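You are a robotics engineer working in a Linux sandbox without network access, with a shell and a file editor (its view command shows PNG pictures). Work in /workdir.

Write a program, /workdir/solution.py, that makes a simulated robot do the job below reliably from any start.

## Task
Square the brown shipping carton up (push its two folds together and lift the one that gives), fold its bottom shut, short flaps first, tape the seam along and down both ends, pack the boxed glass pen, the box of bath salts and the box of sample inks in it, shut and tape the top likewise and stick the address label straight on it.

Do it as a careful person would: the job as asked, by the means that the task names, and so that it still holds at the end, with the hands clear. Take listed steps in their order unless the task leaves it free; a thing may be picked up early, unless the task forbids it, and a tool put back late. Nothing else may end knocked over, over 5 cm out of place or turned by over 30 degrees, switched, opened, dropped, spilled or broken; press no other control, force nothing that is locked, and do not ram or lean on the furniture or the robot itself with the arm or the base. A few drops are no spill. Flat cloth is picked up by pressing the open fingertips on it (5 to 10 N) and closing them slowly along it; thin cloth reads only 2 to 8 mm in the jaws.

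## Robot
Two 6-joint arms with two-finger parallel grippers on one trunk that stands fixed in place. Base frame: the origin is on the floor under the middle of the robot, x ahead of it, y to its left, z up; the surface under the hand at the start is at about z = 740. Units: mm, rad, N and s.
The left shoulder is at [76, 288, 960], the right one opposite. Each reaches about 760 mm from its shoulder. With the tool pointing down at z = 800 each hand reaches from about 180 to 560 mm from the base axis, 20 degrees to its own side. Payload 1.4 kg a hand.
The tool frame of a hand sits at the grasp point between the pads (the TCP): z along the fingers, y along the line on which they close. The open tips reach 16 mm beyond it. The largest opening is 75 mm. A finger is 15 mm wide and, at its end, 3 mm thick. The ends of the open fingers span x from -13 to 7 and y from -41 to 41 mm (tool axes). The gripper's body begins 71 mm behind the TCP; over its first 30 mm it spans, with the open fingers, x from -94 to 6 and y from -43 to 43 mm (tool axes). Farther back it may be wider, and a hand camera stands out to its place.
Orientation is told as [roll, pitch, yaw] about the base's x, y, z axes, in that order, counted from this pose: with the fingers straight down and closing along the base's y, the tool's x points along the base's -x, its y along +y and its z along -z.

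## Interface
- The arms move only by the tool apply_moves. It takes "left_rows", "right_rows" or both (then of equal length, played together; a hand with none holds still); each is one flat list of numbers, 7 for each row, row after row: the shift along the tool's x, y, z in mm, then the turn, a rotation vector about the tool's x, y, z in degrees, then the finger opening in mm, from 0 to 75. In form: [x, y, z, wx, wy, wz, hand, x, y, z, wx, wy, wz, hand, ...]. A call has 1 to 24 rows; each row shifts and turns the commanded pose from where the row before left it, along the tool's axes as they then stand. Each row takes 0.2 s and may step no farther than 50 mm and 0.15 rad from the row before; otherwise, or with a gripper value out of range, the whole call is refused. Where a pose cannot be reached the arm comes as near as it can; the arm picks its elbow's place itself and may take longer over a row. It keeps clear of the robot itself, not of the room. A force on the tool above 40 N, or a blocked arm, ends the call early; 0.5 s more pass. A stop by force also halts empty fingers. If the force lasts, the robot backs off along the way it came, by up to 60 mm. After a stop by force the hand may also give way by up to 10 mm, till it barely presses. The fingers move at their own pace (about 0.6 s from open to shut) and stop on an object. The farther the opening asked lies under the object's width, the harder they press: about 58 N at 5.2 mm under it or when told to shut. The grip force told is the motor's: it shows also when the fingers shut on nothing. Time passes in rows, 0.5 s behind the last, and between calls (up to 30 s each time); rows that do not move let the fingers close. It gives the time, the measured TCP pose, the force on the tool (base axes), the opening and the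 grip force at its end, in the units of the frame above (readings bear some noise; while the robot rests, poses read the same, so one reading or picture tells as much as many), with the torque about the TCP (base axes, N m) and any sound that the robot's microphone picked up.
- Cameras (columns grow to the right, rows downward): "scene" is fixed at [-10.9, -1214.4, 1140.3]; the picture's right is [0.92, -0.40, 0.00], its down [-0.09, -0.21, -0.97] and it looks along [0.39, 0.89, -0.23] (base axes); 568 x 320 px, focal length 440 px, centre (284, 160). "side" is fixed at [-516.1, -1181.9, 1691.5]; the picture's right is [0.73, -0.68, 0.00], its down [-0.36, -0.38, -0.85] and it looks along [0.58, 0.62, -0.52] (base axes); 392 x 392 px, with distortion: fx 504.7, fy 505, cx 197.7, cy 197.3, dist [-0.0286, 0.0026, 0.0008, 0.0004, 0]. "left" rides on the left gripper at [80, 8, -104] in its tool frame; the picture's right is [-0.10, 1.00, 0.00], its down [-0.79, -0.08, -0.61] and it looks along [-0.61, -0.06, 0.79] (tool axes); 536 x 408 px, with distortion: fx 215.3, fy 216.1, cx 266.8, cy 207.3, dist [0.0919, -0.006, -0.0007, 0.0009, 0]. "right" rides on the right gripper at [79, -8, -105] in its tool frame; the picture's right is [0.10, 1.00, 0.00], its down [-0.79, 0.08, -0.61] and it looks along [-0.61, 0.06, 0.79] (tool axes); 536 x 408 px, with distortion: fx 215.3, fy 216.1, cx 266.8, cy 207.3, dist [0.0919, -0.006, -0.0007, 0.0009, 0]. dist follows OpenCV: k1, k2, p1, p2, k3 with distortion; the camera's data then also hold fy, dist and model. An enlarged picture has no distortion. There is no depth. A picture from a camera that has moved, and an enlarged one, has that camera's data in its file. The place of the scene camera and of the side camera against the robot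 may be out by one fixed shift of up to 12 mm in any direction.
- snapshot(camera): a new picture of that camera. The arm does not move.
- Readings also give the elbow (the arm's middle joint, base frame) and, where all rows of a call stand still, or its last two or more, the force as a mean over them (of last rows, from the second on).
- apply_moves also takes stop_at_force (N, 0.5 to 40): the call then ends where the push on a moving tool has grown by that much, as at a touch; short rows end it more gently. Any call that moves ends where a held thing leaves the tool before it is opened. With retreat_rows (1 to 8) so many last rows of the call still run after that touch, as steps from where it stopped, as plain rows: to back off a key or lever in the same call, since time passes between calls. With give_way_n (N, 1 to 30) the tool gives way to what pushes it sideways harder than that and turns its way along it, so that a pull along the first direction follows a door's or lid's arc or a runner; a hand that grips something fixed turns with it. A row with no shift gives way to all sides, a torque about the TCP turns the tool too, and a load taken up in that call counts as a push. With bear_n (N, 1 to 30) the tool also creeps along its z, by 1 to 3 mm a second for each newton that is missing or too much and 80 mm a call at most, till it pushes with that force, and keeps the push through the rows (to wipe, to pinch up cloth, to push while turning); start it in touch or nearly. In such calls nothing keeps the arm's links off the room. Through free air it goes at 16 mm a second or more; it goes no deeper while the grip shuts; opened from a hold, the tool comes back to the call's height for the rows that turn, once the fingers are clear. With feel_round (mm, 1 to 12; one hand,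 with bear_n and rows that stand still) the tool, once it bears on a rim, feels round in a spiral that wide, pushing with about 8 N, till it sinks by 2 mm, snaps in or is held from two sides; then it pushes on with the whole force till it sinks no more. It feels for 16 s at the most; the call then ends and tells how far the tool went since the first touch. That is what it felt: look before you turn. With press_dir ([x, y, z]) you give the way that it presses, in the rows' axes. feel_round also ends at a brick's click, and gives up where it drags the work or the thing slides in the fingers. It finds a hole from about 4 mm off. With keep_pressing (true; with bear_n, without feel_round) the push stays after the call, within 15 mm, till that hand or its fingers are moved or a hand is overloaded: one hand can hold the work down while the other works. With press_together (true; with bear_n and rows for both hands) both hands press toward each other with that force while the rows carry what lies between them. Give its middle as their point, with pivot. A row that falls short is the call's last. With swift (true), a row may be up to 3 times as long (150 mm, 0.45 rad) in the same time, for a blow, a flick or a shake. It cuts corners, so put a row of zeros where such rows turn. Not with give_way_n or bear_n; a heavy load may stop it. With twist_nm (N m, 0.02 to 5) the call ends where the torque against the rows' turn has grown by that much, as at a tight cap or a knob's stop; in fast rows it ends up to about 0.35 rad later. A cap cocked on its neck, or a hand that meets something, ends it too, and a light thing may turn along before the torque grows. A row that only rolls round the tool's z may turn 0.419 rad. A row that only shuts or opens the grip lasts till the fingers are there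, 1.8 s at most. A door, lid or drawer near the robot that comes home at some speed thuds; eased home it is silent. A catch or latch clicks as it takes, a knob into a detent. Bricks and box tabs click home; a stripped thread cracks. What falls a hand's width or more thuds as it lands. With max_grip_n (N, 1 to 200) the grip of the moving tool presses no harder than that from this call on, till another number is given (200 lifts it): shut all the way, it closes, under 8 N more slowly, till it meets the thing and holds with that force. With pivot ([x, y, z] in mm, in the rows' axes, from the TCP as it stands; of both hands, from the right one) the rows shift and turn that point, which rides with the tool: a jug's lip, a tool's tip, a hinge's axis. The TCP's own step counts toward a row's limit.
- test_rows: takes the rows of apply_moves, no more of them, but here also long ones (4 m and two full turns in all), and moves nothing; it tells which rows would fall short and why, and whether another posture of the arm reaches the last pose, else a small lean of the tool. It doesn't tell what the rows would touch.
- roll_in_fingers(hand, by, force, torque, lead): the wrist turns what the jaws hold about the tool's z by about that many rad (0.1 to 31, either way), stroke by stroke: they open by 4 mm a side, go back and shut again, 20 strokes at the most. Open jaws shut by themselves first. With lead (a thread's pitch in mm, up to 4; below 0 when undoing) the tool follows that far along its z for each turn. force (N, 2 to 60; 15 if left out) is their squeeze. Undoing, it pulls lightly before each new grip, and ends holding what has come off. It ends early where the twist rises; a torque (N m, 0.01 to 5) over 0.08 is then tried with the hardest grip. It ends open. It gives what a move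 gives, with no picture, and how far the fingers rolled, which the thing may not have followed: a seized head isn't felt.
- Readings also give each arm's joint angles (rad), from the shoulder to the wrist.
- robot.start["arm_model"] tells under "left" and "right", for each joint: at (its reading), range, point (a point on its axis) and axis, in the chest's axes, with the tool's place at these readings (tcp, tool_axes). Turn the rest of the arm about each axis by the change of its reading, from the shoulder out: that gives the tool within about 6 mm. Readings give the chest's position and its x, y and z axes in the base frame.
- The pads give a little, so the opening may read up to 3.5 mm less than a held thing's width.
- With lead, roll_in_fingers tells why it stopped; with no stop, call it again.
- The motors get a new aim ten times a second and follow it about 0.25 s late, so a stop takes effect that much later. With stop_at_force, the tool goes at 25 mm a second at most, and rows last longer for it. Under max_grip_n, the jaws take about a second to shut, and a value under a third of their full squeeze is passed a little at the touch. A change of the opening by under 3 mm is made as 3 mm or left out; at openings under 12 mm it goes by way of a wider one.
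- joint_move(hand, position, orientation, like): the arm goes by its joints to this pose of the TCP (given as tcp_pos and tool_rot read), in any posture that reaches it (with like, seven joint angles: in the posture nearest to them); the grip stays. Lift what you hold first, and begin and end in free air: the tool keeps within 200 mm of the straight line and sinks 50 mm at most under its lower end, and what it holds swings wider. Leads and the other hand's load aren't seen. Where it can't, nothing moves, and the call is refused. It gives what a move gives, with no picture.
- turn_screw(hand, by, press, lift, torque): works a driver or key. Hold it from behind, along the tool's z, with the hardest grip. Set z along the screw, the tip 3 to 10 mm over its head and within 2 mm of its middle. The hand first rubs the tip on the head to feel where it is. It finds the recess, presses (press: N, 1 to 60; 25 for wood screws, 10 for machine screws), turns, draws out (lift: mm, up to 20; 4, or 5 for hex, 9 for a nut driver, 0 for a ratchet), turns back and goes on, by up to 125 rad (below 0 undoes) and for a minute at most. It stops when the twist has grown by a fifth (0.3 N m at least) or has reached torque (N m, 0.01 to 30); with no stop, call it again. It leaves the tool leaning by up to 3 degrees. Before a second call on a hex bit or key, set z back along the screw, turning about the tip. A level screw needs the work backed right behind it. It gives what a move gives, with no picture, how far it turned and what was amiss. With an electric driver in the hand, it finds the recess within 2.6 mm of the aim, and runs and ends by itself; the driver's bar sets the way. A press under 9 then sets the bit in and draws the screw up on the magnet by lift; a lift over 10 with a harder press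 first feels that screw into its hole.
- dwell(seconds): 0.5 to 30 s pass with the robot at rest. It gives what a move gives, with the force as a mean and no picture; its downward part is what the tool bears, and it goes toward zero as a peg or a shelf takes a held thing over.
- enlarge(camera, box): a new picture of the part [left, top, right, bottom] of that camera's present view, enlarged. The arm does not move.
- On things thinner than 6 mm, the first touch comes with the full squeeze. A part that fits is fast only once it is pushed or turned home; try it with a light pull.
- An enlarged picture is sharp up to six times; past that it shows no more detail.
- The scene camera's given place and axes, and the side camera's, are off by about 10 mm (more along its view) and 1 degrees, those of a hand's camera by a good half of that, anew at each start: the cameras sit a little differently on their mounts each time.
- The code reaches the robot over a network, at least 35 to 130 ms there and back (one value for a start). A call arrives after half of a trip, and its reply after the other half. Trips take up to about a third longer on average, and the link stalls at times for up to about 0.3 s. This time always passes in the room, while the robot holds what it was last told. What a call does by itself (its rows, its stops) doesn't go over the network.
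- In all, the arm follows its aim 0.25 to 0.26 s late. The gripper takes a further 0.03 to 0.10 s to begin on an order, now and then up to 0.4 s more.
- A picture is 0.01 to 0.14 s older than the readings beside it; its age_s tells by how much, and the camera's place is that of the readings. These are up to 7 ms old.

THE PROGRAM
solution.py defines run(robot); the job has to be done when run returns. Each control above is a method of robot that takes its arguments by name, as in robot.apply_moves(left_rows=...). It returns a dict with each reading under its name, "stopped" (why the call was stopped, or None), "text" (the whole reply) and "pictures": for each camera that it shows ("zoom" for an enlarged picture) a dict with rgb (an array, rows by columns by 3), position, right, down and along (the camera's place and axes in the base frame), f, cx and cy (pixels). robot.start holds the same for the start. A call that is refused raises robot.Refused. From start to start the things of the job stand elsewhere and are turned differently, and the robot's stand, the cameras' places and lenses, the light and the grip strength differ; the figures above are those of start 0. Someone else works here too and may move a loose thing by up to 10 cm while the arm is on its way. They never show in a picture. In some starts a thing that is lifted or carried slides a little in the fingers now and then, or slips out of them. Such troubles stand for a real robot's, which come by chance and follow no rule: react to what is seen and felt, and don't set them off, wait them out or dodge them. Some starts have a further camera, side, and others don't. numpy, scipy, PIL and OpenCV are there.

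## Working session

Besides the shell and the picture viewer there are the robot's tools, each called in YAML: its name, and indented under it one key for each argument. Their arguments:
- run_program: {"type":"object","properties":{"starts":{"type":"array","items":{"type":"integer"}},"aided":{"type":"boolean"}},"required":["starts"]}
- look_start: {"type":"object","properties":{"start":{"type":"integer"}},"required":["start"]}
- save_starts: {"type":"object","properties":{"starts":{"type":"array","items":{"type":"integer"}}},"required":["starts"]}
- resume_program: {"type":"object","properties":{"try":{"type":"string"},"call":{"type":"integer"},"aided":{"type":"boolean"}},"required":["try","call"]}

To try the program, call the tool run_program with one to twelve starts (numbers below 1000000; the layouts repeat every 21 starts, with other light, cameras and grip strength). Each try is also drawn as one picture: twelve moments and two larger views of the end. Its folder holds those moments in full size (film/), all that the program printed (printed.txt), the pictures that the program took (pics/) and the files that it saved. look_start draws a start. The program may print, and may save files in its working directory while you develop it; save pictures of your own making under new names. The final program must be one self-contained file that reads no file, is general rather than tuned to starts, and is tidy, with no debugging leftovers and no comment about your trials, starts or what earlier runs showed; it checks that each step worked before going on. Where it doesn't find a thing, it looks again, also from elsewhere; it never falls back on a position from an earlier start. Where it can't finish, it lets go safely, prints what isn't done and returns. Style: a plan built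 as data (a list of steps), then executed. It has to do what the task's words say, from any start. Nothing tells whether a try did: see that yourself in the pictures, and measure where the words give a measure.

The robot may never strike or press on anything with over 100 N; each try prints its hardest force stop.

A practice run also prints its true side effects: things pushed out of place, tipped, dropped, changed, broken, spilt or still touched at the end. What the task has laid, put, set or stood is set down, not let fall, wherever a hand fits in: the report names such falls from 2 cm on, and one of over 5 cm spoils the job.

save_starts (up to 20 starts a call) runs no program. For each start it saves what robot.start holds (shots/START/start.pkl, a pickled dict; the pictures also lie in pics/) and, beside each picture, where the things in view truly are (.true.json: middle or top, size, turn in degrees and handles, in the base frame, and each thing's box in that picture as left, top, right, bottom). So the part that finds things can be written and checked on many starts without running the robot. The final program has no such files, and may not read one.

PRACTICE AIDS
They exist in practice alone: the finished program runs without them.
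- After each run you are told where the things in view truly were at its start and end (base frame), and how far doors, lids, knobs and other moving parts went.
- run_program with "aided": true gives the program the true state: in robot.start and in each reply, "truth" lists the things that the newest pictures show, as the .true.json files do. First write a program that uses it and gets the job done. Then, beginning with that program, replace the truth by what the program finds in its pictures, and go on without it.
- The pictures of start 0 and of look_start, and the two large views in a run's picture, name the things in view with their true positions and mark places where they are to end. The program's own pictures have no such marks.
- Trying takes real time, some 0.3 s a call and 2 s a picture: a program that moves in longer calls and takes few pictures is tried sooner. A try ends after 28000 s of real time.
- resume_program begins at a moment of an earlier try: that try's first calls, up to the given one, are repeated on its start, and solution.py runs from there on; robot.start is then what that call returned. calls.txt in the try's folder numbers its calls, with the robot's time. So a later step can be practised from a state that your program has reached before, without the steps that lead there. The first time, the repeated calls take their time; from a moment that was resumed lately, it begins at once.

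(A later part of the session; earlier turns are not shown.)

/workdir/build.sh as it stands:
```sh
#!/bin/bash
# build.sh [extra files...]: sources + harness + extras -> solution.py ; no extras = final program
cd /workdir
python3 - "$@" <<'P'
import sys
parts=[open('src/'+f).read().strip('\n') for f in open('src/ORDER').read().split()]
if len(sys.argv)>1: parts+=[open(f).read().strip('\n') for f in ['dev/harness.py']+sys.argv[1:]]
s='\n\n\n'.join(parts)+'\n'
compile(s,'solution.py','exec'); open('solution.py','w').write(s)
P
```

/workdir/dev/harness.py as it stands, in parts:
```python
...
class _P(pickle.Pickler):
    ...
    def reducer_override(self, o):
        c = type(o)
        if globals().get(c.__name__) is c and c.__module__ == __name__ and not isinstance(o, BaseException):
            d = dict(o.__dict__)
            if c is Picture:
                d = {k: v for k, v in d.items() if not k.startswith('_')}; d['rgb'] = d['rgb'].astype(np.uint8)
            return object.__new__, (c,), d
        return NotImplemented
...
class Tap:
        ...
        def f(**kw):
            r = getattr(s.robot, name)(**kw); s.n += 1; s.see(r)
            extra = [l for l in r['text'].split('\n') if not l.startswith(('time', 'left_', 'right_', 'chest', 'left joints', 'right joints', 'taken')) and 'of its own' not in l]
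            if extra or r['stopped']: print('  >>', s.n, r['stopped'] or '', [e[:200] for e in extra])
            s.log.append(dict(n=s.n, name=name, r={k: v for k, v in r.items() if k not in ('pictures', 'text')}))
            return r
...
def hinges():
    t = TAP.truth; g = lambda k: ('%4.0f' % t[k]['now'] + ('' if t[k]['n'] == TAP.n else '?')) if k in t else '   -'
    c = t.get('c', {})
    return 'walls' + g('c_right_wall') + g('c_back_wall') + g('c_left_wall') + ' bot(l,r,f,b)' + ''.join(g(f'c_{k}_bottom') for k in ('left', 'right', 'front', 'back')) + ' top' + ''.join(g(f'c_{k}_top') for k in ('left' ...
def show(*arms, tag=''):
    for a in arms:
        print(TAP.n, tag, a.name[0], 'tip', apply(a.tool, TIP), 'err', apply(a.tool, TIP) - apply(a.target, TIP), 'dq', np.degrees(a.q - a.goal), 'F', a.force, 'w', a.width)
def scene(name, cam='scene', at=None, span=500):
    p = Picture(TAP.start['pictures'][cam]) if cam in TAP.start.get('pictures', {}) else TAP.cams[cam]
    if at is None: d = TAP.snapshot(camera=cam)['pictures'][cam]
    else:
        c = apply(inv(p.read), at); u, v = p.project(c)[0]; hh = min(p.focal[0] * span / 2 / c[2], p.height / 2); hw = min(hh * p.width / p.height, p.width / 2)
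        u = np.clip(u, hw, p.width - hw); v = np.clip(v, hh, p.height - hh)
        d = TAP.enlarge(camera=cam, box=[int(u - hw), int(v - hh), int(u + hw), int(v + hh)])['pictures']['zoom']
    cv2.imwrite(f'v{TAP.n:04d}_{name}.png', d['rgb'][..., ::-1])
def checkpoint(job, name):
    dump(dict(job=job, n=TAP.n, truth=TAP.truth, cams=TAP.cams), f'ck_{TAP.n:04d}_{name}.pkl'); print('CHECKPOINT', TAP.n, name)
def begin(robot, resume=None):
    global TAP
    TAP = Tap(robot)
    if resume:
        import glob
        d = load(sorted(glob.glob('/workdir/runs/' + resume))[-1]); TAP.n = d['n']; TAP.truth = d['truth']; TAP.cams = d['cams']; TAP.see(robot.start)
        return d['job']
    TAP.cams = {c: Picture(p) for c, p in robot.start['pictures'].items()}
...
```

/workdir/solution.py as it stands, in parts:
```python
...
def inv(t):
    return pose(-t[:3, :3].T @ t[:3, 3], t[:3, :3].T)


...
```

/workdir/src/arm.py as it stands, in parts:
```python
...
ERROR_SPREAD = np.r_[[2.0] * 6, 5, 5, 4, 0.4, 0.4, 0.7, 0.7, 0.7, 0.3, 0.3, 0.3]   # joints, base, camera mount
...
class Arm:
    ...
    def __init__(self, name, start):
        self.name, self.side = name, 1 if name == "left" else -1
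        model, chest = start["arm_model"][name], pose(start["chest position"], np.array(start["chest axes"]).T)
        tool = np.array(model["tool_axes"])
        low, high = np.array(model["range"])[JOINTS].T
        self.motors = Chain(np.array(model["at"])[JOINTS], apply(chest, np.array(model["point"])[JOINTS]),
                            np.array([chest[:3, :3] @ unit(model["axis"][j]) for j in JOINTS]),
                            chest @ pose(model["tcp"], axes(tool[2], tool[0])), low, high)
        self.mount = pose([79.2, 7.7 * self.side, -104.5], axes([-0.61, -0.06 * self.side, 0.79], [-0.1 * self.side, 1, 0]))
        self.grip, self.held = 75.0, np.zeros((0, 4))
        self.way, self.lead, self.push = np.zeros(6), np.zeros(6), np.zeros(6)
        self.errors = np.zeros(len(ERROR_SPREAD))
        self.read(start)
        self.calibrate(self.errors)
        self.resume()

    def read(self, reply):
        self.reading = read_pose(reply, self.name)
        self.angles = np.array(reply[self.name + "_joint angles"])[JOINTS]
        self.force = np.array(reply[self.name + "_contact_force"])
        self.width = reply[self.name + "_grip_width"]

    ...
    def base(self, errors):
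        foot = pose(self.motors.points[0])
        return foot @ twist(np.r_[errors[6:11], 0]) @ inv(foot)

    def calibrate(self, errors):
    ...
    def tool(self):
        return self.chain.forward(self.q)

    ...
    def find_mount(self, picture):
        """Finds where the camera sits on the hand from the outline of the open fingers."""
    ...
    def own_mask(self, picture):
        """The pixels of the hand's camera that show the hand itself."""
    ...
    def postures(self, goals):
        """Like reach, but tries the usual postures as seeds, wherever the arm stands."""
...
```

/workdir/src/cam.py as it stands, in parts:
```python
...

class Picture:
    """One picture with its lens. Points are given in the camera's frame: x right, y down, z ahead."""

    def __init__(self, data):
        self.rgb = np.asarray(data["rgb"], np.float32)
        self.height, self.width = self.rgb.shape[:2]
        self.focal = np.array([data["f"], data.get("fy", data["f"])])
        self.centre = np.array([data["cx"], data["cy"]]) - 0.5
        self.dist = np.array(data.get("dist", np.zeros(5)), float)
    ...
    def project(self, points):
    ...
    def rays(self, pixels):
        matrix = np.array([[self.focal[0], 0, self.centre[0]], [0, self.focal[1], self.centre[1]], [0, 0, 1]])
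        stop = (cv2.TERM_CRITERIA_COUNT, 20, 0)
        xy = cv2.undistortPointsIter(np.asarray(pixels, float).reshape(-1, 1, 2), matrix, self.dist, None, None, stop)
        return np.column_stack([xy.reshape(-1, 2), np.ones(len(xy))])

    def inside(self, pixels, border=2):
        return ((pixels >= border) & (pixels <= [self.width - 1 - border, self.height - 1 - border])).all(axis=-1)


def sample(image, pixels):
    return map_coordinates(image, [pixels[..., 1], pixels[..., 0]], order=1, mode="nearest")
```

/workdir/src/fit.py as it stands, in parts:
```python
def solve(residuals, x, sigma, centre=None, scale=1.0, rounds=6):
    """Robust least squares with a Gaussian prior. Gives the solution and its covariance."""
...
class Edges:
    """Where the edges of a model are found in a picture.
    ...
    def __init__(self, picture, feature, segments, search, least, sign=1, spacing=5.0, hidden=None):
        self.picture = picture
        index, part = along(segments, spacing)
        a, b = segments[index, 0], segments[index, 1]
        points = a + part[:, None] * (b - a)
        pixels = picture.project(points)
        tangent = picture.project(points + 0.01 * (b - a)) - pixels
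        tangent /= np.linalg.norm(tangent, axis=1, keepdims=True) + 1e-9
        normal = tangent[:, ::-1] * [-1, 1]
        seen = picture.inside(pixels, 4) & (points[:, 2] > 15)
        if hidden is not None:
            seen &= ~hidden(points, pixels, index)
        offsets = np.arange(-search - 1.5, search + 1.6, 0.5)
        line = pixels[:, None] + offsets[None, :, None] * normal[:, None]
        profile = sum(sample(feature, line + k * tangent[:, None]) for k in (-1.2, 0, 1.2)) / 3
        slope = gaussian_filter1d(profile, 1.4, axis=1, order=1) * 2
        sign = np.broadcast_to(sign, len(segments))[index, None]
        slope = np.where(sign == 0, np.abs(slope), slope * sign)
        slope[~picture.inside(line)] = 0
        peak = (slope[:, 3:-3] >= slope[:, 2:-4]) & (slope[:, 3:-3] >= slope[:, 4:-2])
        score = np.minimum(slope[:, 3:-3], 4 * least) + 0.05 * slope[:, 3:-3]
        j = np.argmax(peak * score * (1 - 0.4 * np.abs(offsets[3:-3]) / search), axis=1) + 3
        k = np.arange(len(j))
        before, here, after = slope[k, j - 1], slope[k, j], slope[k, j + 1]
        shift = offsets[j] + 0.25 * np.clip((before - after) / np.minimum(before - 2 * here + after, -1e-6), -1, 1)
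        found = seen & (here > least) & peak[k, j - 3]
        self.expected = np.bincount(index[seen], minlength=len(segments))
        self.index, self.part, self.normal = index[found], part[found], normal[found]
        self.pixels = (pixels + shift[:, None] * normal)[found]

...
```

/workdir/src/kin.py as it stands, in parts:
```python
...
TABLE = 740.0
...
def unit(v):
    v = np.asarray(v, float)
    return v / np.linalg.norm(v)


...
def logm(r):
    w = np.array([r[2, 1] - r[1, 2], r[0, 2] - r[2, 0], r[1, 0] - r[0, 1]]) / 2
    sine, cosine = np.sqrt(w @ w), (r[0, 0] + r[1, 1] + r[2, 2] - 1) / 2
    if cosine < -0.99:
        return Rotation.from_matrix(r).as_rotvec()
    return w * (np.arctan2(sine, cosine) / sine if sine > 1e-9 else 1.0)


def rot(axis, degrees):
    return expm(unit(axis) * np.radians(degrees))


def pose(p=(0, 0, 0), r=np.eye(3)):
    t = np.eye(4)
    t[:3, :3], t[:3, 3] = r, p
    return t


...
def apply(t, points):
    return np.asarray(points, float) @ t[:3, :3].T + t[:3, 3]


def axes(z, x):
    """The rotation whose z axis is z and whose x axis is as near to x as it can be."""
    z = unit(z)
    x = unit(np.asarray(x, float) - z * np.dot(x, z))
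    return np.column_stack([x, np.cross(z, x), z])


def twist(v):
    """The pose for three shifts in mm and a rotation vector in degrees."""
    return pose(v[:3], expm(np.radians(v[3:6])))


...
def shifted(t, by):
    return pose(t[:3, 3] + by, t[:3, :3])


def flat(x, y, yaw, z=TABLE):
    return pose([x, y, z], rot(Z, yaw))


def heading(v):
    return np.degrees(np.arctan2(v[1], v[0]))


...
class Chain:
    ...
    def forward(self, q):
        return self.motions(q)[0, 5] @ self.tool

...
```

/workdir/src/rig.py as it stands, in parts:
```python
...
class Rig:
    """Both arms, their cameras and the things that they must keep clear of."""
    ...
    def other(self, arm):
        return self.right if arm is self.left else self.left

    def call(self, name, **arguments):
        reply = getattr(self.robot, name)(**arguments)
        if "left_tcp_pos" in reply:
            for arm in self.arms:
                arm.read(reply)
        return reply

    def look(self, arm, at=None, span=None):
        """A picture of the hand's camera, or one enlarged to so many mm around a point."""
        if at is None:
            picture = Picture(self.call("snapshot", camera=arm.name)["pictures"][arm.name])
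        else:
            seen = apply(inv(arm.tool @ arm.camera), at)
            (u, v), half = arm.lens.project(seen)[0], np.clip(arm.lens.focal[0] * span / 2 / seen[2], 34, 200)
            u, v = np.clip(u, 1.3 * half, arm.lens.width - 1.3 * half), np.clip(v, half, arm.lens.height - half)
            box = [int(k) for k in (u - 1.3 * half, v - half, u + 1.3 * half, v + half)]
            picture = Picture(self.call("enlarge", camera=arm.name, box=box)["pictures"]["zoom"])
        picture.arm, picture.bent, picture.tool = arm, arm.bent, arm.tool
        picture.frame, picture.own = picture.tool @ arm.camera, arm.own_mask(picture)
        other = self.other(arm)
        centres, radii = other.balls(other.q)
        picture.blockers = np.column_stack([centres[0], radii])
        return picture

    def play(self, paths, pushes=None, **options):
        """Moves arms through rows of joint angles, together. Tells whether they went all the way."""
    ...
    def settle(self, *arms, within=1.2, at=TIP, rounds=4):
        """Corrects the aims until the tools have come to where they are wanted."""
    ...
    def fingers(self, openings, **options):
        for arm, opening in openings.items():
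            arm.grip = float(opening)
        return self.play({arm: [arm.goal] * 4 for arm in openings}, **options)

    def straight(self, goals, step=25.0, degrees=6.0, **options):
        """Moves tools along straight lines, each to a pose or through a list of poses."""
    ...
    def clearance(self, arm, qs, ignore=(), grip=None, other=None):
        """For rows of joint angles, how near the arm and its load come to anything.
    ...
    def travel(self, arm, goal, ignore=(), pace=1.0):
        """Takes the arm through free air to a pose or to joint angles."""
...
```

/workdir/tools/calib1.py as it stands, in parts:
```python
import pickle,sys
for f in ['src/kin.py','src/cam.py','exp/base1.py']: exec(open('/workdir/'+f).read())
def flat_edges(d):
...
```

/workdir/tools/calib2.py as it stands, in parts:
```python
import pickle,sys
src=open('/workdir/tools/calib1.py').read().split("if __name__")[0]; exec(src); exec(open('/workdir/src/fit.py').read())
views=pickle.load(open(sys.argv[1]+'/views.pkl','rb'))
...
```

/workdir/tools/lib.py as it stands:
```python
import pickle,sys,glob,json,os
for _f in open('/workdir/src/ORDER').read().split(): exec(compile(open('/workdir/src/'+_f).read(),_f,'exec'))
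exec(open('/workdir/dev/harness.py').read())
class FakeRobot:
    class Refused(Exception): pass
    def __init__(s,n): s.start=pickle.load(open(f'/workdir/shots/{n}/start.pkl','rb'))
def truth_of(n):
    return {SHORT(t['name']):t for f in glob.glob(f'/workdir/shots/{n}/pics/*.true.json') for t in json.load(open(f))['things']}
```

View /tmp/m.png

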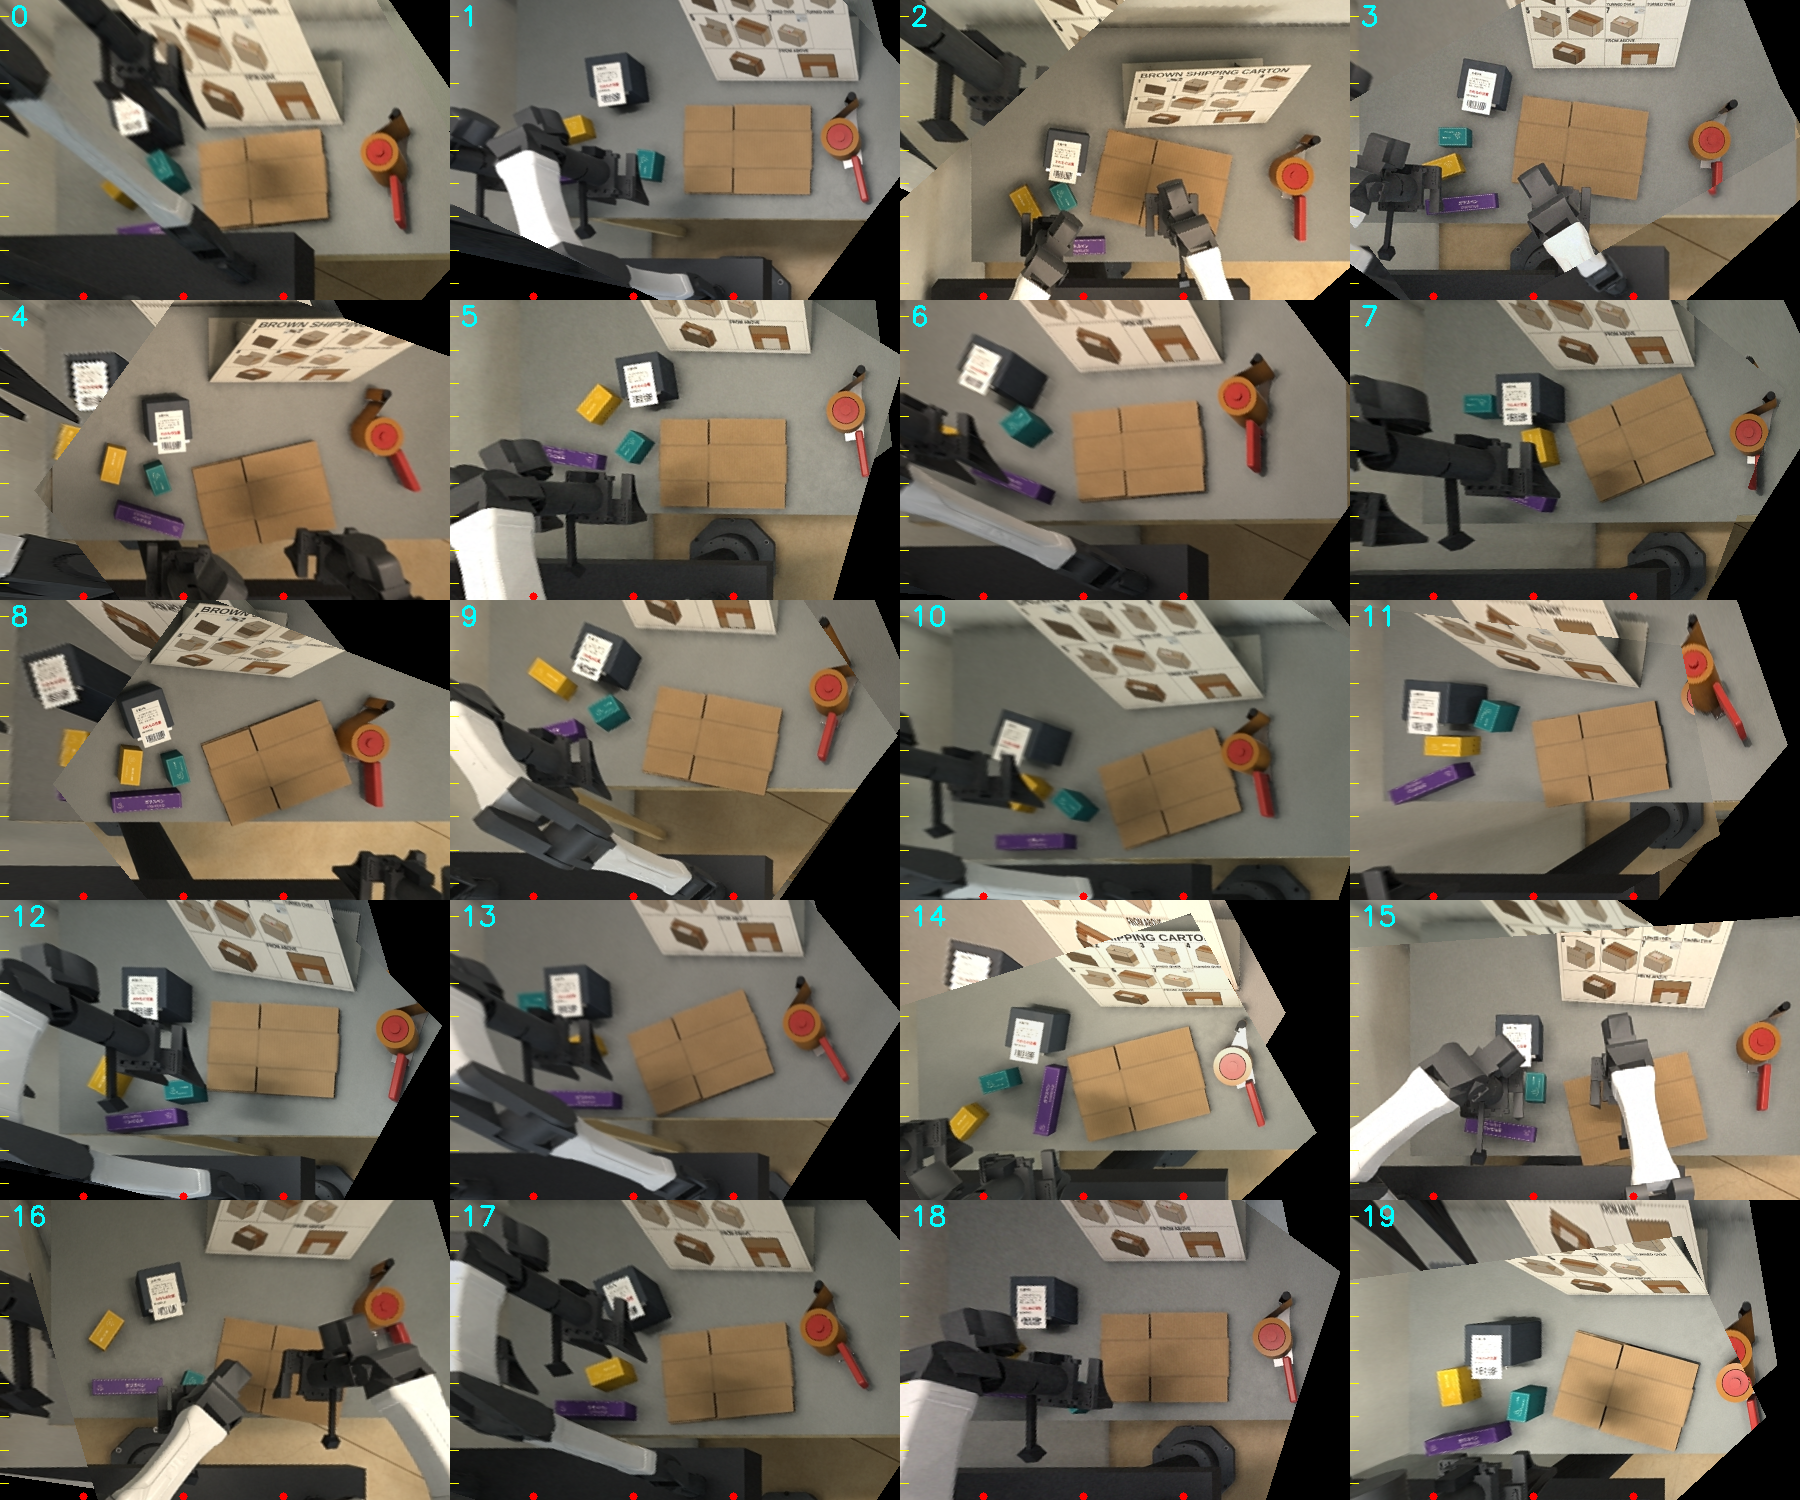

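```bash
cd /workdir; cat > /tmp/t.py <<'E'
exec(open('/workdir/tools/lib.py').read())
np.set_printoptions(precision=2)
D={}
for s in range(20):
    R=FakeRobot(s); th=truth_of(s); rig=Rig(R)
    for a in rig.arms:
        p=Picture(R.start['pictures'][a.name]); a.find_mount(p); own=a.own_mask(p); cam=a.tool@a.camera
        L=np.log(cv2.GaussianBlur(p.rgb,(0,0),1.5)+4); ch=np.stack([L[...,0]-L[...,1],L[...,1]-L[...,2],L.mean(2)],-1)
        v,u=np.mgrid[0:408:4,0:536:4]; r=p.rays(np.c_[u.ravel(),v.ravel()])@cam[:3,:3].T
        P=cam[:3,3]+r*((740-cam[2,3])/np.minimum(r[:,2],-1e-3))[:,None]
        ok=(P[:,0]>300)&(P[:,0]<750)&(abs(P[:,1]+150)<600)&~own[v.ravel(),u.ravel()]
        c=ch[v.ravel(),u.ravel()][ok]; c=c[(abs(c[:,0])<.15)&(abs(c[:,1])<.2)]; g=np.median(c,0); D.setdefault('table',[]).append(g)
        c=th['c_inside']; C=flat(*c['top'][:2],c['yaw'])
        pts={'carton':apply(C,[0,50,10]),'carton2':apply(C,[150,50,10])}
        for k in ('pen','bath_salts','sample_inks'): pts[k]=np.array(th[k]['centre'])+[0,0,th[k]['size'][2]/2]
        pts['floor']=np.array([130,-150,740]) 
        for k,q in pts.items():
            x=p.project(apply(inv(cam),q))[0]
            if p.inside(x,12) and not own[int(x[1]),int(x[0])]:
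                D.setdefault(k,[]).append(np.median(ch[int(x[1])-4:int(x[1])+5,int(x[0])-4:int(x[0])+5].reshape(-1,3),0)-g)
for k,v in D.items(): print(k,len(v),*np.percentile(v,[0,10,50,90,100],axis=0))
E
python3 /tmp/t.py
```

```text
table 40 [-0.06 -0.01  4.5 ] [-0.    0.05  4.67] [0.02 0.09 4.82] [0.05 0.14 5.  ] [0.09 0.16 5.09]
carton 34 [ 0.2   0.27 -0.56] [ 0.21  0.28 -0.36] [ 0.22  0.3  -0.05] [0.23 0.33 0.07] [0.23 0.34 0.3 ]
carton2 26 [ 0.21  0.27 -0.43] [ 0.21  0.28 -0.17] [ 0.22  0.3  -0.01] [0.23 0.32 0.13] [0.23 0.33 0.29]
pen 26 [-0.03 -0.74 -0.75] [ 0.1  -0.65 -0.49] [ 0.26 -0.47 -0.25] [ 0.33 -0.19 -0.09] [ 0.43 -0.    0.01]
bath_salts 23 [-0.01 -0.   -0.5 ] [-0.    0.   -0.17] [ 0.23  1.15 -0.03] [0.25 1.29 0.06] [0.25 1.41 0.13]
sample_inks 31 [-1.07 -0.1  -1.13] [-1.02 -0.06 -0.43] [-0.81 -0.04 -0.31] [-0.    0.01 -0.01] [0.03 0.04 0.06]
```

```bash
cd /workdir; python3 - <<'E'
s=open('src/cam.py').read()
s=s.replace('''

def sample(''','''
    def pixels(self, points):
        """Where points of the base frame appear."""
        points = np.asarray(points, float)
        return self.project(apply(inv(self.frame), points.reshape(-1, 3))).reshape(points.shape[:-1] + (2,))

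    def on_plane(self, pixels, height):
        """The points of a level plane that these pixels show."""
        rays = self.rays(pixels) @ self.frame[:3, :3].T
        return self.frame[:3, 3] + rays * ((height - self.frame[2, 3]) / np.minimum(rays[:, 2], -1e-3))[:, None]

    def covered(self, points, pixels):
        """Which points of the camera's frame are hidden by the hand or by the other arm."""
        u, v = np.clip(pixels.round().astype(int), 0, [self.width - 1, self.height - 1]).T
        balls = apply(inv(self.frame), self.blockers[:, :3])
        rays = points / np.linalg.norm(points, axis=1, keepdims=True)
        depth = np.clip(rays @ balls.T, 0, np.linalg.norm(points, axis=1, keepdims=True))
        aside = (balls ** 2).sum(axis=1) - 2 * depth * (rays @ balls.T) + depth ** 2
        return self.own[v, u] | (aside < (self.blockers[:, 3] + 3) ** 2).any(axis=1)

    def shows(self, points):
        """Which points of the base frame are in view."""
        seen = apply(inv(self.frame), np.reshape(points, (-1, 3)))
        pixels = self.project(seen)
        return (self.inside(pixels) & (seen[:, 2] > 15) & ~self.covered(seen, pixels)).reshape(np.shape(points)[:-1])

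    def find_grey(self):
        """The colour of the bare table, or None where too little of it is in view."""
        v, u = np.mgrid[2:self.height:5, 2:self.width:5].reshape(2, -1)
        x, y, _ = self.on_plane(np.column_stack([u, v]), TABLE).T
        colours = np.log(cv2.blur(self.rgb, (5, 5))[v, u] + 4)
        tints = -np.diff(colours, axis=1)
        bare = (x > 250) & (x < 750) & (np.abs(y + 150) < 650) & ~self.own[v, u] & (colours.mean(axis=1) > 4.2)
        bare &= (np.abs(tints[:, 0] - 0.02) < 0.13) & (np.abs(tints[:, 1] - 0.08) < 0.17)
        return np.exp(np.median(colours[bare], axis=0)) if bare.sum() > 400 else None

    @cached_property
    def colour(self):
        """The picture in units of the table's colour."""
        return ((self.rgb + 4) / self.grey).astype(np.float32)

    @cached_property
    def tint(self):
        """The logarithms of red over green and of green over blue."""
        return -np.diff(np.log(cv2.GaussianBlur(self.colour, (0, 0), 0.8)), axis=2)

    @cached_property
    def warmth(self):
        return self.colour[..., 0] - self.colour[..., 2]

    def like(self, material):
        """How much each pixel has this material's tint, from 0 to 1."""
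        centre, spread = TINTS[material]
        return np.exp(-0.5 * ((((self.tint - centre) / spread) ** 2).sum(axis=2)) ** 2).astype(np.float32)


def sample(''')
s=s.replace('class Picture','''TINTS = {"card": ([0.22, 0.30], [0.09, 0.12]), "table": ([0, 0], [0.07, 0.09])}


class Picture''')
open('src/cam.py','w').write(s)
s=open('src/kin.py').read()
open('src/kin.py','w').write('from functools import cached_property\n\n'+s)
s=open('src/rig.py').read()
s=s.replace('''        picture.arm, picture.bent, picture.tool = arm, arm.bent, arm.tool
''','''        return self.placed(arm, picture)

    def placed(self, arm, picture):
        picture.arm, picture.bent, picture.tool = arm, arm.bent, arm.tool
''').replace('''radii])
        return picture
''','''radii])
        grey = picture.find_grey()
        picture.grey = arm.grey = arm.grey if grey is None else grey
        return picture
''')
open('src/rig.py','w').write(s)
s=open('src/arm.py').read()
s=s.replace('''        self.grip, self.held = 75.0''','''        self.lens, self.grey = Picture(start["pictures"][name]), np.array([128.0, 126, 116])
        self.grip, self.held = 75.0''')
open('src/arm.py','w').write(s)
s=open('src/fit.py').read()
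s=s.replace('''seen = picture.inside(pixels, 4) & (points[:, 2] > 15)
        if hidden is not None:
            seen &= ~hidden(points, pixels, index)''','''seen = picture.inside(pixels, 4) & (points[:, 2] > 15)
        if hasattr(picture, "own"):
            seen &= ~picture.covered(points, pixels)
        if hidden is not None:
            seen &= ~hidden(points, index)''')
open('src/fit.py','w').write(s)
s=open('dev/harness.py').read()
s=s.replace("if not k.startswith('_')}","if k not in ('colour','tint','warmth')}")
open('dev/harness.py','w').write(s)
E
cat > src/calib.py <<'E'
# ----------------------------------------------------------------------------------------------------------------------
# Finding the flat carton, and calibrating the arms on it
# ----------------------------------------------------------------------------------------------------------------------

LENGTH, WIDTH, HEIGHT, FLAP, BOARD = 230.0, 150.0, 111.0, 76.0, 3.5


def flat_outline():
    """The upper face's edges of the flat carton, clockwise from above, about the middle of its lower long wall."""
    def edge(*corners):
        return [[x, y, min(12.5, 7 + (x + 115) * 5.5 / 150)] for x, y in corners]
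    half = [edge((-111.6, 52), (-111.6, 128)), edge((-111.6, 128), (32, 128)), edge((38, 131.4), (261.8, 131.4)),
            edge((261.8, 131.4), (261.8, 55.5)), edge((32, 128), (32, 55.5)), edge((38, 55.5), (38, 131.4))]
    return np.vstack([half, np.array(half)[:, ::-1] * [1, -1, 1]])


FLAT_OUTLINE = flat_outline()
FLAT_MIDDLE = np.array([75.0, 0, 10])


def spot_flat_carton(picture, near=None):
    """Searches a picture for the flat carton. Gives its frame and how well it fits, from 0 to 1."""
    cell = 5.0
    xs, ys = np.meshgrid(np.arange(0, 900, cell), np.arange(-800, 450, cell))
    points = np.stack([xs, ys, np.full_like(xs, TABLE + 10)], axis=-1)
    card = sample(picture.like("card"), picture.pixels(points))
    votes = ((2 * card - 1) * picture.shows(points)).astype(np.float32)
    u, v = np.meshgrid(*[np.arange(-56, 57) * cell] * 2)
    best = (-1, None)
    for yaw in np.arange(-130, -49, 2.0):
        local = np.abs(np.stack([u, v], axis=-1) @ rot(Z, yaw)[:2, :2]) - [187, 130]
        outside = local.max(axis=-1)
        kernel = np.where(outside < 0, 1 + 2.0 * (outside > -25), -3.0 * (outside < 25)).astype(np.float32)
        score = cv2.filter2D(votes, -1, kernel / np.abs(kernel).sum(), borderType=cv2.BORDER_CONSTANT)
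        allowed = (xs > 230) & (xs < 720) if near is None else np.hypot(xs - near[0], ys - near[1]) < 130
        k = np.argmax(np.where(allowed, score, -1))
        if score.flat[k] > best[0]:
            best = (score.flat[k], flat(xs.flat[k], ys.flat[k], yaw) @ pose(-FLAT_MIDDLE * [1, 1, 0]))
    return best[1], best[0]


def outline_edges(picture, view, search):
    return Edges(picture, picture.warmth, apply(view, FLAT_OUTLINE), search, 0.04, spacing=6)


def fit_flat_carton(picture, frame):
    """Lays the flat carton's outline on a picture. Gives its edges and its pose for the camera, or None."""
    start, x = inv(picture.frame) @ frame, np.zeros(6)
    middle = pose(FLAT_MIDDLE)
    for search, scale in ((16, 3), (10, 2), (6, 1), (3, 0.5), (2, 0.4)):
        outline = lambda x: apply(start @ middle @ twist(x) @ inv(middle), FLAT_OUTLINE)
        edges = outline_edges(picture, start @ middle @ twist(x) @ inv(middle), search)
        if search > 8:
            keep = edges.index % 6 < 4
            edges.index, edges.part, edges.normal, edges.pixels = (a[keep] for a in (edges.index, edges.part, edges.normal, edges.pixels))
        if len(edges.index) < 40:
            return None
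        x, _ = solve(lambda x: edges.residuals(outline(x)), x, [20, 20, 12, 3, 3, 4], scale=scale)
    support = edges.support(outline(x))
    if support.sum() < 0.7 * edges.expected.sum() or (support >= 5).sum() < 7:
        return None
    return edges, start @ middle @ twist(x) @ inv(middle)


class Calibration:
    """Finds the errors of both arms, and where the flat carton lies, from pictures of it."""

    def __init__(self, rig):
        self.rig, self.views, self.places = rig, [], []

    def camera(self, arm, bent, errors):
        return arm.base(errors) @ arm.motors.forward(bent + np.radians(errors[:6])) @ arm.mount @ twist(errors[11:])

    def add(self, picture):
        """Takes a picture in, if it shows the carton well enough."""
        fit = fit_flat_carton(picture, self.carton) if self.places else None
        if fit is None:
            frame, score = spot_flat_carton(picture)
            fit = fit_flat_carton(picture, frame) if score > 0.35 else None
        if fit is None:
            return False
        seen = picture.frame @ fit[1]
        known = sum(view[0].arm is picture.arm for view in self.views) >= 2
        if not self.places or np.linalg.norm(apply(seen, FLAT_MIDDLE) - apply(self.carton, FLAT_MIDDLE)) > (14 if known else 40):
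            self.places.append([seen[0, 3], seen[1, 3], heading(seen[:, 0])])
        self.views.append((picture, fit[0], len(self.places) - 1))
        self.update()
        return True

    @property
    def carton(self):
        return flat(*self.places[-1])

    def update(self):
        n, arms = len(ERROR_SPREAD), self.rig.arms

        def residuals(arm, x):
            result = [np.zeros(0)]
            for picture, edges, place in self.views:
                if picture.arm is arm:
                    view = inv(self.camera(arm, picture.bent, x[:n])) @ flat(*x[n + 3 * place:n + 3 * place + 3])
                    result.append(edges.residuals(apply(view, FLAT_OUTLINE))[::2])
            return np.concatenate(result)

        cache = {}

        def both(x):
            parts = []
            for k, arm in enumerate(arms):
                own = np.r_[x[k * n:(k + 1) * n], x[2 * n:]]
                key = (k, own.tobytes())
                if key not in cache:
                    cache[key] = residuals(arm, own)
                parts.append(cache[key])
            return np.concatenate(parts)

        x = np.concatenate([arm.errors for arm in arms] + self.places)
        sigma = np.r_[ERROR_SPREAD, ERROR_SPREAD, [100.0] * (3 * len(self.places))]
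        centre = np.r_[np.zeros(2 * n), x[2 * n:]]
        for scale in (5, 1.5):
            x, covariance = solve(both, x, sigma, centre, scale, rounds=2)
        self.misfit = np.median(np.abs(both(x)))
        self.places = list(x[2 * n:].reshape(-1, 3))
        for k, arm in enumerate(arms):
            arm.calibrate(x[k * n:(k + 1) * n])
        for picture, _, _ in self.views:
            picture.frame = self.camera(picture.arm, picture.bent, picture.arm.errors)

    def next_view(self, arm):
        """The free posture from which another picture of the carton tells most about this arm."""
        def slopes(bent):
            here = self.camera(arm, bent, arm.errors)
            moves = [inv(here) @ self.camera(arm, bent, arm.errors + 0.01 * step) for step in np.diag(ERROR_SPREAD)]
            return np.array([np.r_[m[:3, 3], np.degrees(logm(m[:3, :3])) / 0.25] for m in moves]).T * 100

        known = np.eye(len(ERROR_SPREAD))
        for picture, _, _ in self.views:
            if picture.arm is arm:
                known += slopes(picture.bent).T @ slopes(picture.bent)
        random, middle = self.rig.random, apply(self.carton, FLAT_MIDDLE)
        eyes = random.uniform([180, middle[1] - 230, 940], [600, middle[1] + 280, 1130], (500, 3))
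        goals = [aimed(arm, eye, middle + random.normal(0, 20, 3), random.uniform(-110, 110), 14) for eye in eyes]
        qs, good = arm.postures(goals)
        qs = qs[good]
        qs = qs[self.rig.clearance(arm, qs) > 40]
        best = (-1, None)
        for q in qs[:60]:
            corners = apply(inv(arm.chain.forward(q) @ arm.camera) @ self.carton, FLAT_OUTLINE.reshape(-1, 3))
            pixels = arm.lens.project(corners)
            if (arm.lens.inside(pixels) & (pixels[:, 1] < 290)).mean() > 0.8:
                jac = slopes(q - np.radians(arm.errors[:6]))
                best = max(best, (np.linalg.slogdet(known + jac.T @ jac)[1], q), key=lambda b: b[0])
        return best[1]


def aimed(arm, eye, at, roll=0.0, above=20.0):
    """The tool's pose that puts its camera at the eye, with a point so many degrees above the picture's middle."""
    sight = unit(np.asarray(at, float) - eye)
    ahead = unit((np.asarray(at, float) - arm.chain.points[0]) * [1, 1, 0]) + 0.6 * Z
    return pose(eye, axes(sight, np.cross(ahead, sight)) @ rot(Z, roll) @ rot(X, -above)) @ inv(arm.camera)
E
echo "kin.py cam.py fit.py arm.py rig.py calib.py" > src/ORDER
cat > /tmp/t.py <<'E'
exec(open('/workdir/tools/lib.py').read())
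for s in range(20):
    R=FakeRobot(s); th=truth_of(s); rig=Rig(R); cal=Calibration(rig)
    c=th['c_inside']; C=flat(*c['top'][:2],c['yaw'])@pose([0,49.5,0])
    print(s,end=' ')
    for a in rig.arms[::-1]:
        p=Picture(R.start['pictures'][a.name]); a.find_mount(p); rig.placed(a,p)
        t=time.time(); f,sc=spot_flat_carton(p); ok=cal.add(p)
        print(a.name,round(sc,2),(f[:2,3]-C[:2,3]),round(heading(f[:,0])-c['yaw']),ok,cal.carton[:2,3]-C[:2,3] if ok else '',round(time.time()-t,1),end=' | ')
    print()
t=time.time(); print(cal.next_view(rig.right),time.time()-t)
E
python3 /tmp/t.py
```

```text
0 right 0.74 [  0.8 -21.9] 2 True [-0.7  7.2] 0.3 | left 0.48 [37.9 -4.4] 12 True [7.4 3.7] 0.4 | 
1 right 0.75 [-2.5 17. ] 0 True [2.4 3.4] 0.3 | left 0.37 [-27.1  36.3] -8 True [3.1 4.3] 0.4 | 
2 right 0.73 [15.4  6.5] 1 True [-16.9   3.6] 0.3 | left 0.51 [-4.8  2.4] 5 True [-11.9   1.5] 0.2 | 
3 right 0.49 [-36.   -2.1] 8 True [11.9  6.9] 0.3 | left 0.5 [ 9.2 12.7] 4 True [12.9  8. ] 0.2 | 
4 right 0.63 [-11.4  -8.4] 1 True [ 5.  -0.8] 0.4 | left 0.54 [13.6  0.2] 5 True [3.7 0.4] 0.2 | 
5 right 0.78 [-3.1 18. ] 2 True [2.1 4.9] 0.3 | left 0.49 [ -8.1 -12. ] 2 True [3.3 2.2] 0.2 | 
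6 right 0.66 [8.4 6.4] 0 True [-6.4  3.2] 0.3 | left 0.55 [-19.    1.5] -2 True [-6.6  1.5] 0.2 | 
7 right 0.6 [-11.  11.] 0 True [-4.4 -2. ] 0.3 | left 0.47 [ 1.6 70. ] 2 True [18.1 13.3] 0.4 | 
8 right 0.71 [-14.3 -10.2] 1 True [3.6 5.1] 0.3 | left 0.13 [212.6 349.4] 17 False  0.3 | 
9 right 0.6 [-23.   10.8] -1 True [ -1.6 -12.2] 0.3 | left 0.26 [-95.8  32. ] 5 False  0.3 | 
10 right 0.76 [8.7 7. ] 0 True [-9.3 -2.7] 0.3 | left 0.13 [21.4 59.2] 6 False  0.3 | 
11 right 0.55 [-23.6 -38. ] -4 True [ 15.5 -11.7] 0.3 | left 0.18 [-105.7   27.4] -10 False  0.3 | 
12 right 0.66 [-4.4  1.6] 3 True [-2.9 10. ] 0.3 | left 0.4 [  17.4 -155.6] 17 False  0.4 | 
13 right 0.71 [-5.3 -0.2] 1 True [-4.8 -1.3] 0.3 | left 0.28 [-27.9  35.7] -1 False  0.3 | 
14 right 0.78 [ -4.1 -20.1] -4 True [-2.1 -8.3] 0.3 | left 0.65 [  0.8 -11.2] 0 True [-7.4 -2.8] 0.2 | 
15 right 0.63 [ 3.1 -1. ] 3 True [1.5 0. ] 0.3 | left 0.56 [ 0.6 -5.4] 1 True [ 2.9 -1.5] 0.2 | 
16 right 0.8 [-11.5  -2.6] 6 True [6.4 7.7] 0.3 | left 0.44 [ 8.5 17.4] 6 False  0.4 | 
17 right 0.75 [-29.3  -1.5] 5 False  0.3 | left 0.4 [0.7 3.5] 5 False  0.3 | 
18 right 0.68 [-7.3  4.6] 6 True [-2.4 14.6] 0.4 | left 0.51 [12.7 -5.4] 6 True [1.6 7.6] 0.2 | 
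19 right 0.73 [ -8.7 -23.4] 1 True [4.8 5.1] 0.3 | left 0.45 [-21.2  -0.7] -5 True [0.8 7.4] 0.2 | 
[-0.9  0.3  2.1  1.1  0.7  0.4] 0.20760774612426758
```

```bash
cd /workdir; cat > exp/common.py <<'E'
class Job: pass
def truth_obstacles(rig, board_x):
    t=TAP.truth
    for k in ('pen','bath_salts','sample_inks','red_tape_gun','label_feeder'):
        if k in t:
            s=np.array(t[k]['size']); rig.obstacles[k]=[Box(pose(t[k]['centre'],rot(Z,t[k]['yaw'])),-s/2,s/2)]
    rig.obstacles['board']=[Box(pose([board_x,-200,TABLE],rot(Y,20)),[0,-300,0],[200,300,320])]
def park(rig,arm):
    rig.travel(arm,np.array([-0.5,-0.2,1.9,1.2,1.57,0]))
def calibrate(job,views=7):
    rig=job.rig; cal=job.cal=Calibration(rig)
    for a in rig.arms[::-1]:
        p=Picture(rig.robot.start['pictures'][a.name]); print('mount',a.find_mount(p)); cal.add(rig.placed(a,p))
    for a in rig.arms[::-1]:
        park(rig,rig.other(a))
        for k in range(views):
            rig.travel(a,cal.next_view(a)); ok=cal.add(rig.look(a)); print(a.name,ok,round(cal.misfit,2),cal.places)
        print(a.errors)
E
cat > exp/e3.py <<'E'
def run(robot):
    begin(robot); job=Job(); rig=job.rig=Rig(TAP); L,R=rig.arms
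    truth_obstacles(rig,700)
    calibrate(job); truth_obstacles(rig,700); print(TAP.truth['c'])
    park(rig,L); C=job.C=job.cal.carton
    checkpoint(job,'cal')
    square(job)
def square(job):
    rig=job.rig; L,R=rig.arms; C=job.C; ex,ey=C[:3,0],C[:3,1]
    rig.fingers({L:0,R:0})
    def hand(p,tilt): # tip at p (carton frame); leaning by tilt toward +x of the carton
        r=axes(-Z*np.cos(np.radians(tilt))+ex*np.sin(np.radians(tilt)),-ey); return pose(apply(C,p)-r@TIP,r)
    rig.travel(L,hand([-135,0,70],25)); rig.travel(R,hand([285,0,60],-45)); rig.settle(L,R); show(L,R)
    rig.straight({L:hand([-130,0,6],25),R:hand([282,0,7],-45)}); rig.settle(L,R); show(L,R)
    for z in (2,0,-2,-4):
        rig.straight({L:hand([-130,0,z],25),R:hand([282,0,z+1],-45)}); show(L,R)
    rig.straight({L:hand([-118,0,0],25),R:hand([270,0,1],-45)}); show(L,R); print(hinges())
    rig.straight({L:hand([-116,0,0],25),R:hand([258,0,1],-45)},step=3); show(L,R); scene('in',at=apply(C,[75,0,50])); print(hinges())
    def tip(th):
        a=np.radians(th); edge=np.array([115+150*np.cos(a)+3.5*np.sin(a),0,3.5+150*np.sin(a)-3.5*np.cos(a)])
        return edge+[-3,0,-9]+np.clip((th-30)/60,0,1)*np.array([8,0,0])
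    for a,b in ((5,15),(15,40),(40,70),(70,90),(90,110)):
        rig.straight({R:[hand(tip(t),-45) for t in np.linspace(a,b,8)]}); show(L,R); scene(f'th{b}',at=apply(C,[75,0,50])); print(hinges())
    for a,b in ((110,90),(90,70),(70,50)):
        rig.straight({R:[hand(tip(t),-45) for t in np.linspace(a,b,5)]}); show(L,R); print(hinges())
    rig.straight({R:shifted(R.target,ex*60+Z*40)}); scene('rel',at=apply(C,[75,0,50])); print(hinges())
    rig.call('dwell',seconds=10); print(hinges())
E
./build.sh exp/common.py exp/e3.py
```

```text
(no output)
```

run_program:
  starts: [4]
  aided: true

```text
start 4: the program crashed; ended at 96 s after 39 calls; force stops 0; side effects: none; picture: runs/005_start4/film.png
truly, at the start (base frame, mm): brown shipping carton middle [353.0, -154.0, 742.0], turned -77.0 degrees; boxed glass pen middle [313.0, 116.0, 756.0], turned 73.0 degrees; brown shipping carton inside top [305.0, -165.0, 818.0], turned -77.0 degrees; box of bath salts middle [478.0, 219.0, 760.0], turned -14.0 degrees; box of sample inks middle [436.0, 91.0, 762.0], turned -161.0 degrees; address label middle [581.0, 65.0, 815.0], turned -85.0 degrees; brown shipping carton left wall middle [344.0, -115.0, 748.0], turned to 2.0 degrees (shut 90.0, open 0.0); brown shipping carton front bottom flap middle [262.0, -175.0, 742.0], turned to 0.0 degrees (shut 90.0, open 0.0); brown shipping carton back wall middle [386.0, -301.0, 751.0], turned to 178.0 degrees (shut 90.0, open 0.0); brown shipping carton left bottom flap middle [257.0, -135.0, 748.0], turned to 0.0 degrees (shut 90.0, open 0.0); brown shipping carton back bottom flap middle [295.0, -321.0, 751.0], turned to 0.0 degrees (shut 90.0, open 0.0); brown shipping carton front top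 flap middle [445.0, -134.0, 742.0], turned to 0.0 degrees (shut 90.0, open 0.0); brown shipping carton left top flap middle [432.0, -95.0, 748.0], turned to 0.0 degrees (shut 90.0, open 0.0); brown shipping carton right wall middle [395.0, -340.0, 744.0], turned to 2.0 degrees (shut 90.0, open 0.0); brown shipping carton back top flap middle [478.0, -280.0, 751.0], turned to 0.0 degrees (shut 90.0, open 0.0); brown shipping carton right bottom flap middle [307.0, -359.0, 744.0], turned to -0.0 degrees (shut 90.0, open 0.0)
truly, at the end (base frame, mm): brown shipping carton middle [353.0, -154.0, 742.0], turned -77.0 degrees; boxed glass pen middle [313.0, 116.0, 756.0], turned 73.0 degrees; brown shipping carton inside top [305.0, -165.0, 818.0], turned -77.0 degrees; box of bath salts middle [478.0, 219.0, 760.0], turned -14.0 degrees; box of sample inks middle [436.0, 91.0, 762.0], turned -161.0 degrees; address label middle [581.0, 65.0, 815.0], turned -85.0 degrees; brown shipping carton left wall middle [344.0, -115.0, 748.0], turned to 2.0 degrees (shut 90.0, open 0.0); brown shipping carton left bottom flap middle [257.0, -135.0, 748.0], turned to 0.0 degrees (shut 90.0, open 0.0); brown shipping carton left top flap middle [432.0, -95.0, 748.0], turned to 0.0 degrees (shut 90.0, open 0.0); brown shipping carton front bottom flap middle [262.0, -175.0, 742.0], turned to 0.0 degrees (shut 90.0, open 0.0); brown shipping carton front top flap middle [445.0, -134.0, 742.0], turned to 0.0 degrees (shut 90.0, open 0.0); brown shipping carton right bottom flap middle [307.0, -359.0, 744.0], turned to -0.0 degrees (shut 90.0, open 0.0); brown shipping carton back bottom flap middle [295.0, -321.0, 751.0], turned to 0.0 degrees (shut 90.0, open 0.0); brown shipping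 carton back wall middle [386.0, -301.0, 751.0], turned to 178.0 degrees (shut 90.0, open 0.0); label feeder middle [607.0, 67.0, 777.0], turned -85.0 degrees; brown shipping carton right wall middle [395.0, -340.0, 744.0], turned to 2.0 degrees (shut 90.0, open 0.0)
truly, parts that move: brown shipping carton left wall turns from 90 (shut) to 0 (open) degrees: 2 at the start, 2 to 2 on the way, 2 at the end; brown shipping carton front bottom flap turns from 90 (shut) to 0 (open) degrees: 0 at the start, 0 to 0 on the way, 0 at the end; brown shipping carton back wall turns from 90 (shut) to 0 (open) degrees: 178 at the start, 178 to 178 on the way, 178 at the end; brown shipping carton left bottom flap turns from 90 (shut) to 0 (open) degrees: 0 at the start, 0 to 0 on the way, 0 at the end; brown shipping carton back bottom flap turns from 90 (shut) to 0 (open) degrees: 0 at the start, 0 to 0 on the way, 0 at the end; brown shipping carton front top flap turns from 90 (shut) to 0 (open) degrees: 0 at the start, 0 to 0 on the way, 0 at the end; brown shipping carton left top flap turns from 90 (shut) to 0 (open) degrees: 0 at the start, 0 to 0 on the way, 0 at the end; brown shipping carton right wall turns from 90 (shut) to 0 (open) degrees: 2 at the start, 2 to 2 on the way, 2 at the end
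mount True
mount True
right True 0.21 [array([ 355.1, -152.3,  -76. ])]
right True 0.28 [array([ 355.6, -152.6,  -75.9])]
right True 0.32 [array([ 356.6, -152. ,  -75.9])]
right True 0.32 [array([ 357. , -151.3,  -76.1])]
right True 0.33 [array([ 356.9, -150.5,  -76.4])]
right True 0.3 [array([ 357. , -150.5,  -76.4])]
right False 0.3 [array([ 357. , -150.5,  -76.4])]
[ 0.6  0.1 -0.1 -1.8 -0.6  0.3 -0.1 -0.9 -0.5 -0.1 -0.7 -0.  -0.1  0.3  0.1 -0.  -0. ]
left True 0.32 [array([ 354.6, -146.2,  -76.1])]
left False 0.32 [array([ 354.6, -146.2,  -76.1])]
left True 0.34 [array([ 353.4, -145.1,  -75.6])]
left False 0.34 [array([ 353.4, -145.1,  -75.6])]
left True 0.36 [array([ 353.8, -145.3,  -75.8])]
left True 0.36 [array([ 354.8, -146.8,  -76. ])]
left True 0.39 [array([ 354.8, -146.8,  -76.1])]
[-1.2  0.3  0.3  1.   0.1 -2.9  1.3 -0.6  0.4  0.1 -0.7  0.1 -0.4  0.4  0.3 -0.1 -0. ]
{'name': 'brown shipping carton', 'centre': [353.0, -154.0, 742.0], 'size': [230.0, 111.0, 4.0], 'yaw': -77.0, 'tilt': 0, 'foot_top_z': [740.0, 743.0], 'n': 36}
CHECKPOINT 37 cal
Traceback (most recent call last):
  File "solution.py", line 1045, in run
    square(job)
    ~~~~~~^^^^^
  File "solution.py", line 1051, in square
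    rig.travel(L,hand([-135,0,70],25)); rig.travel(R,hand([285,0,60],-45)); rig.settle(L,R); show(L,R)
                                        ~~~~~~~~~~^^^^^^^^^^^^^^^^^^^^^^^^
  File "solution.py", line 761, in travel
    raise Trouble(f"a pose is out of the {arm.name} arm's reach")
<run_path>.Trouble: a pose is out of the right arm's reach
```

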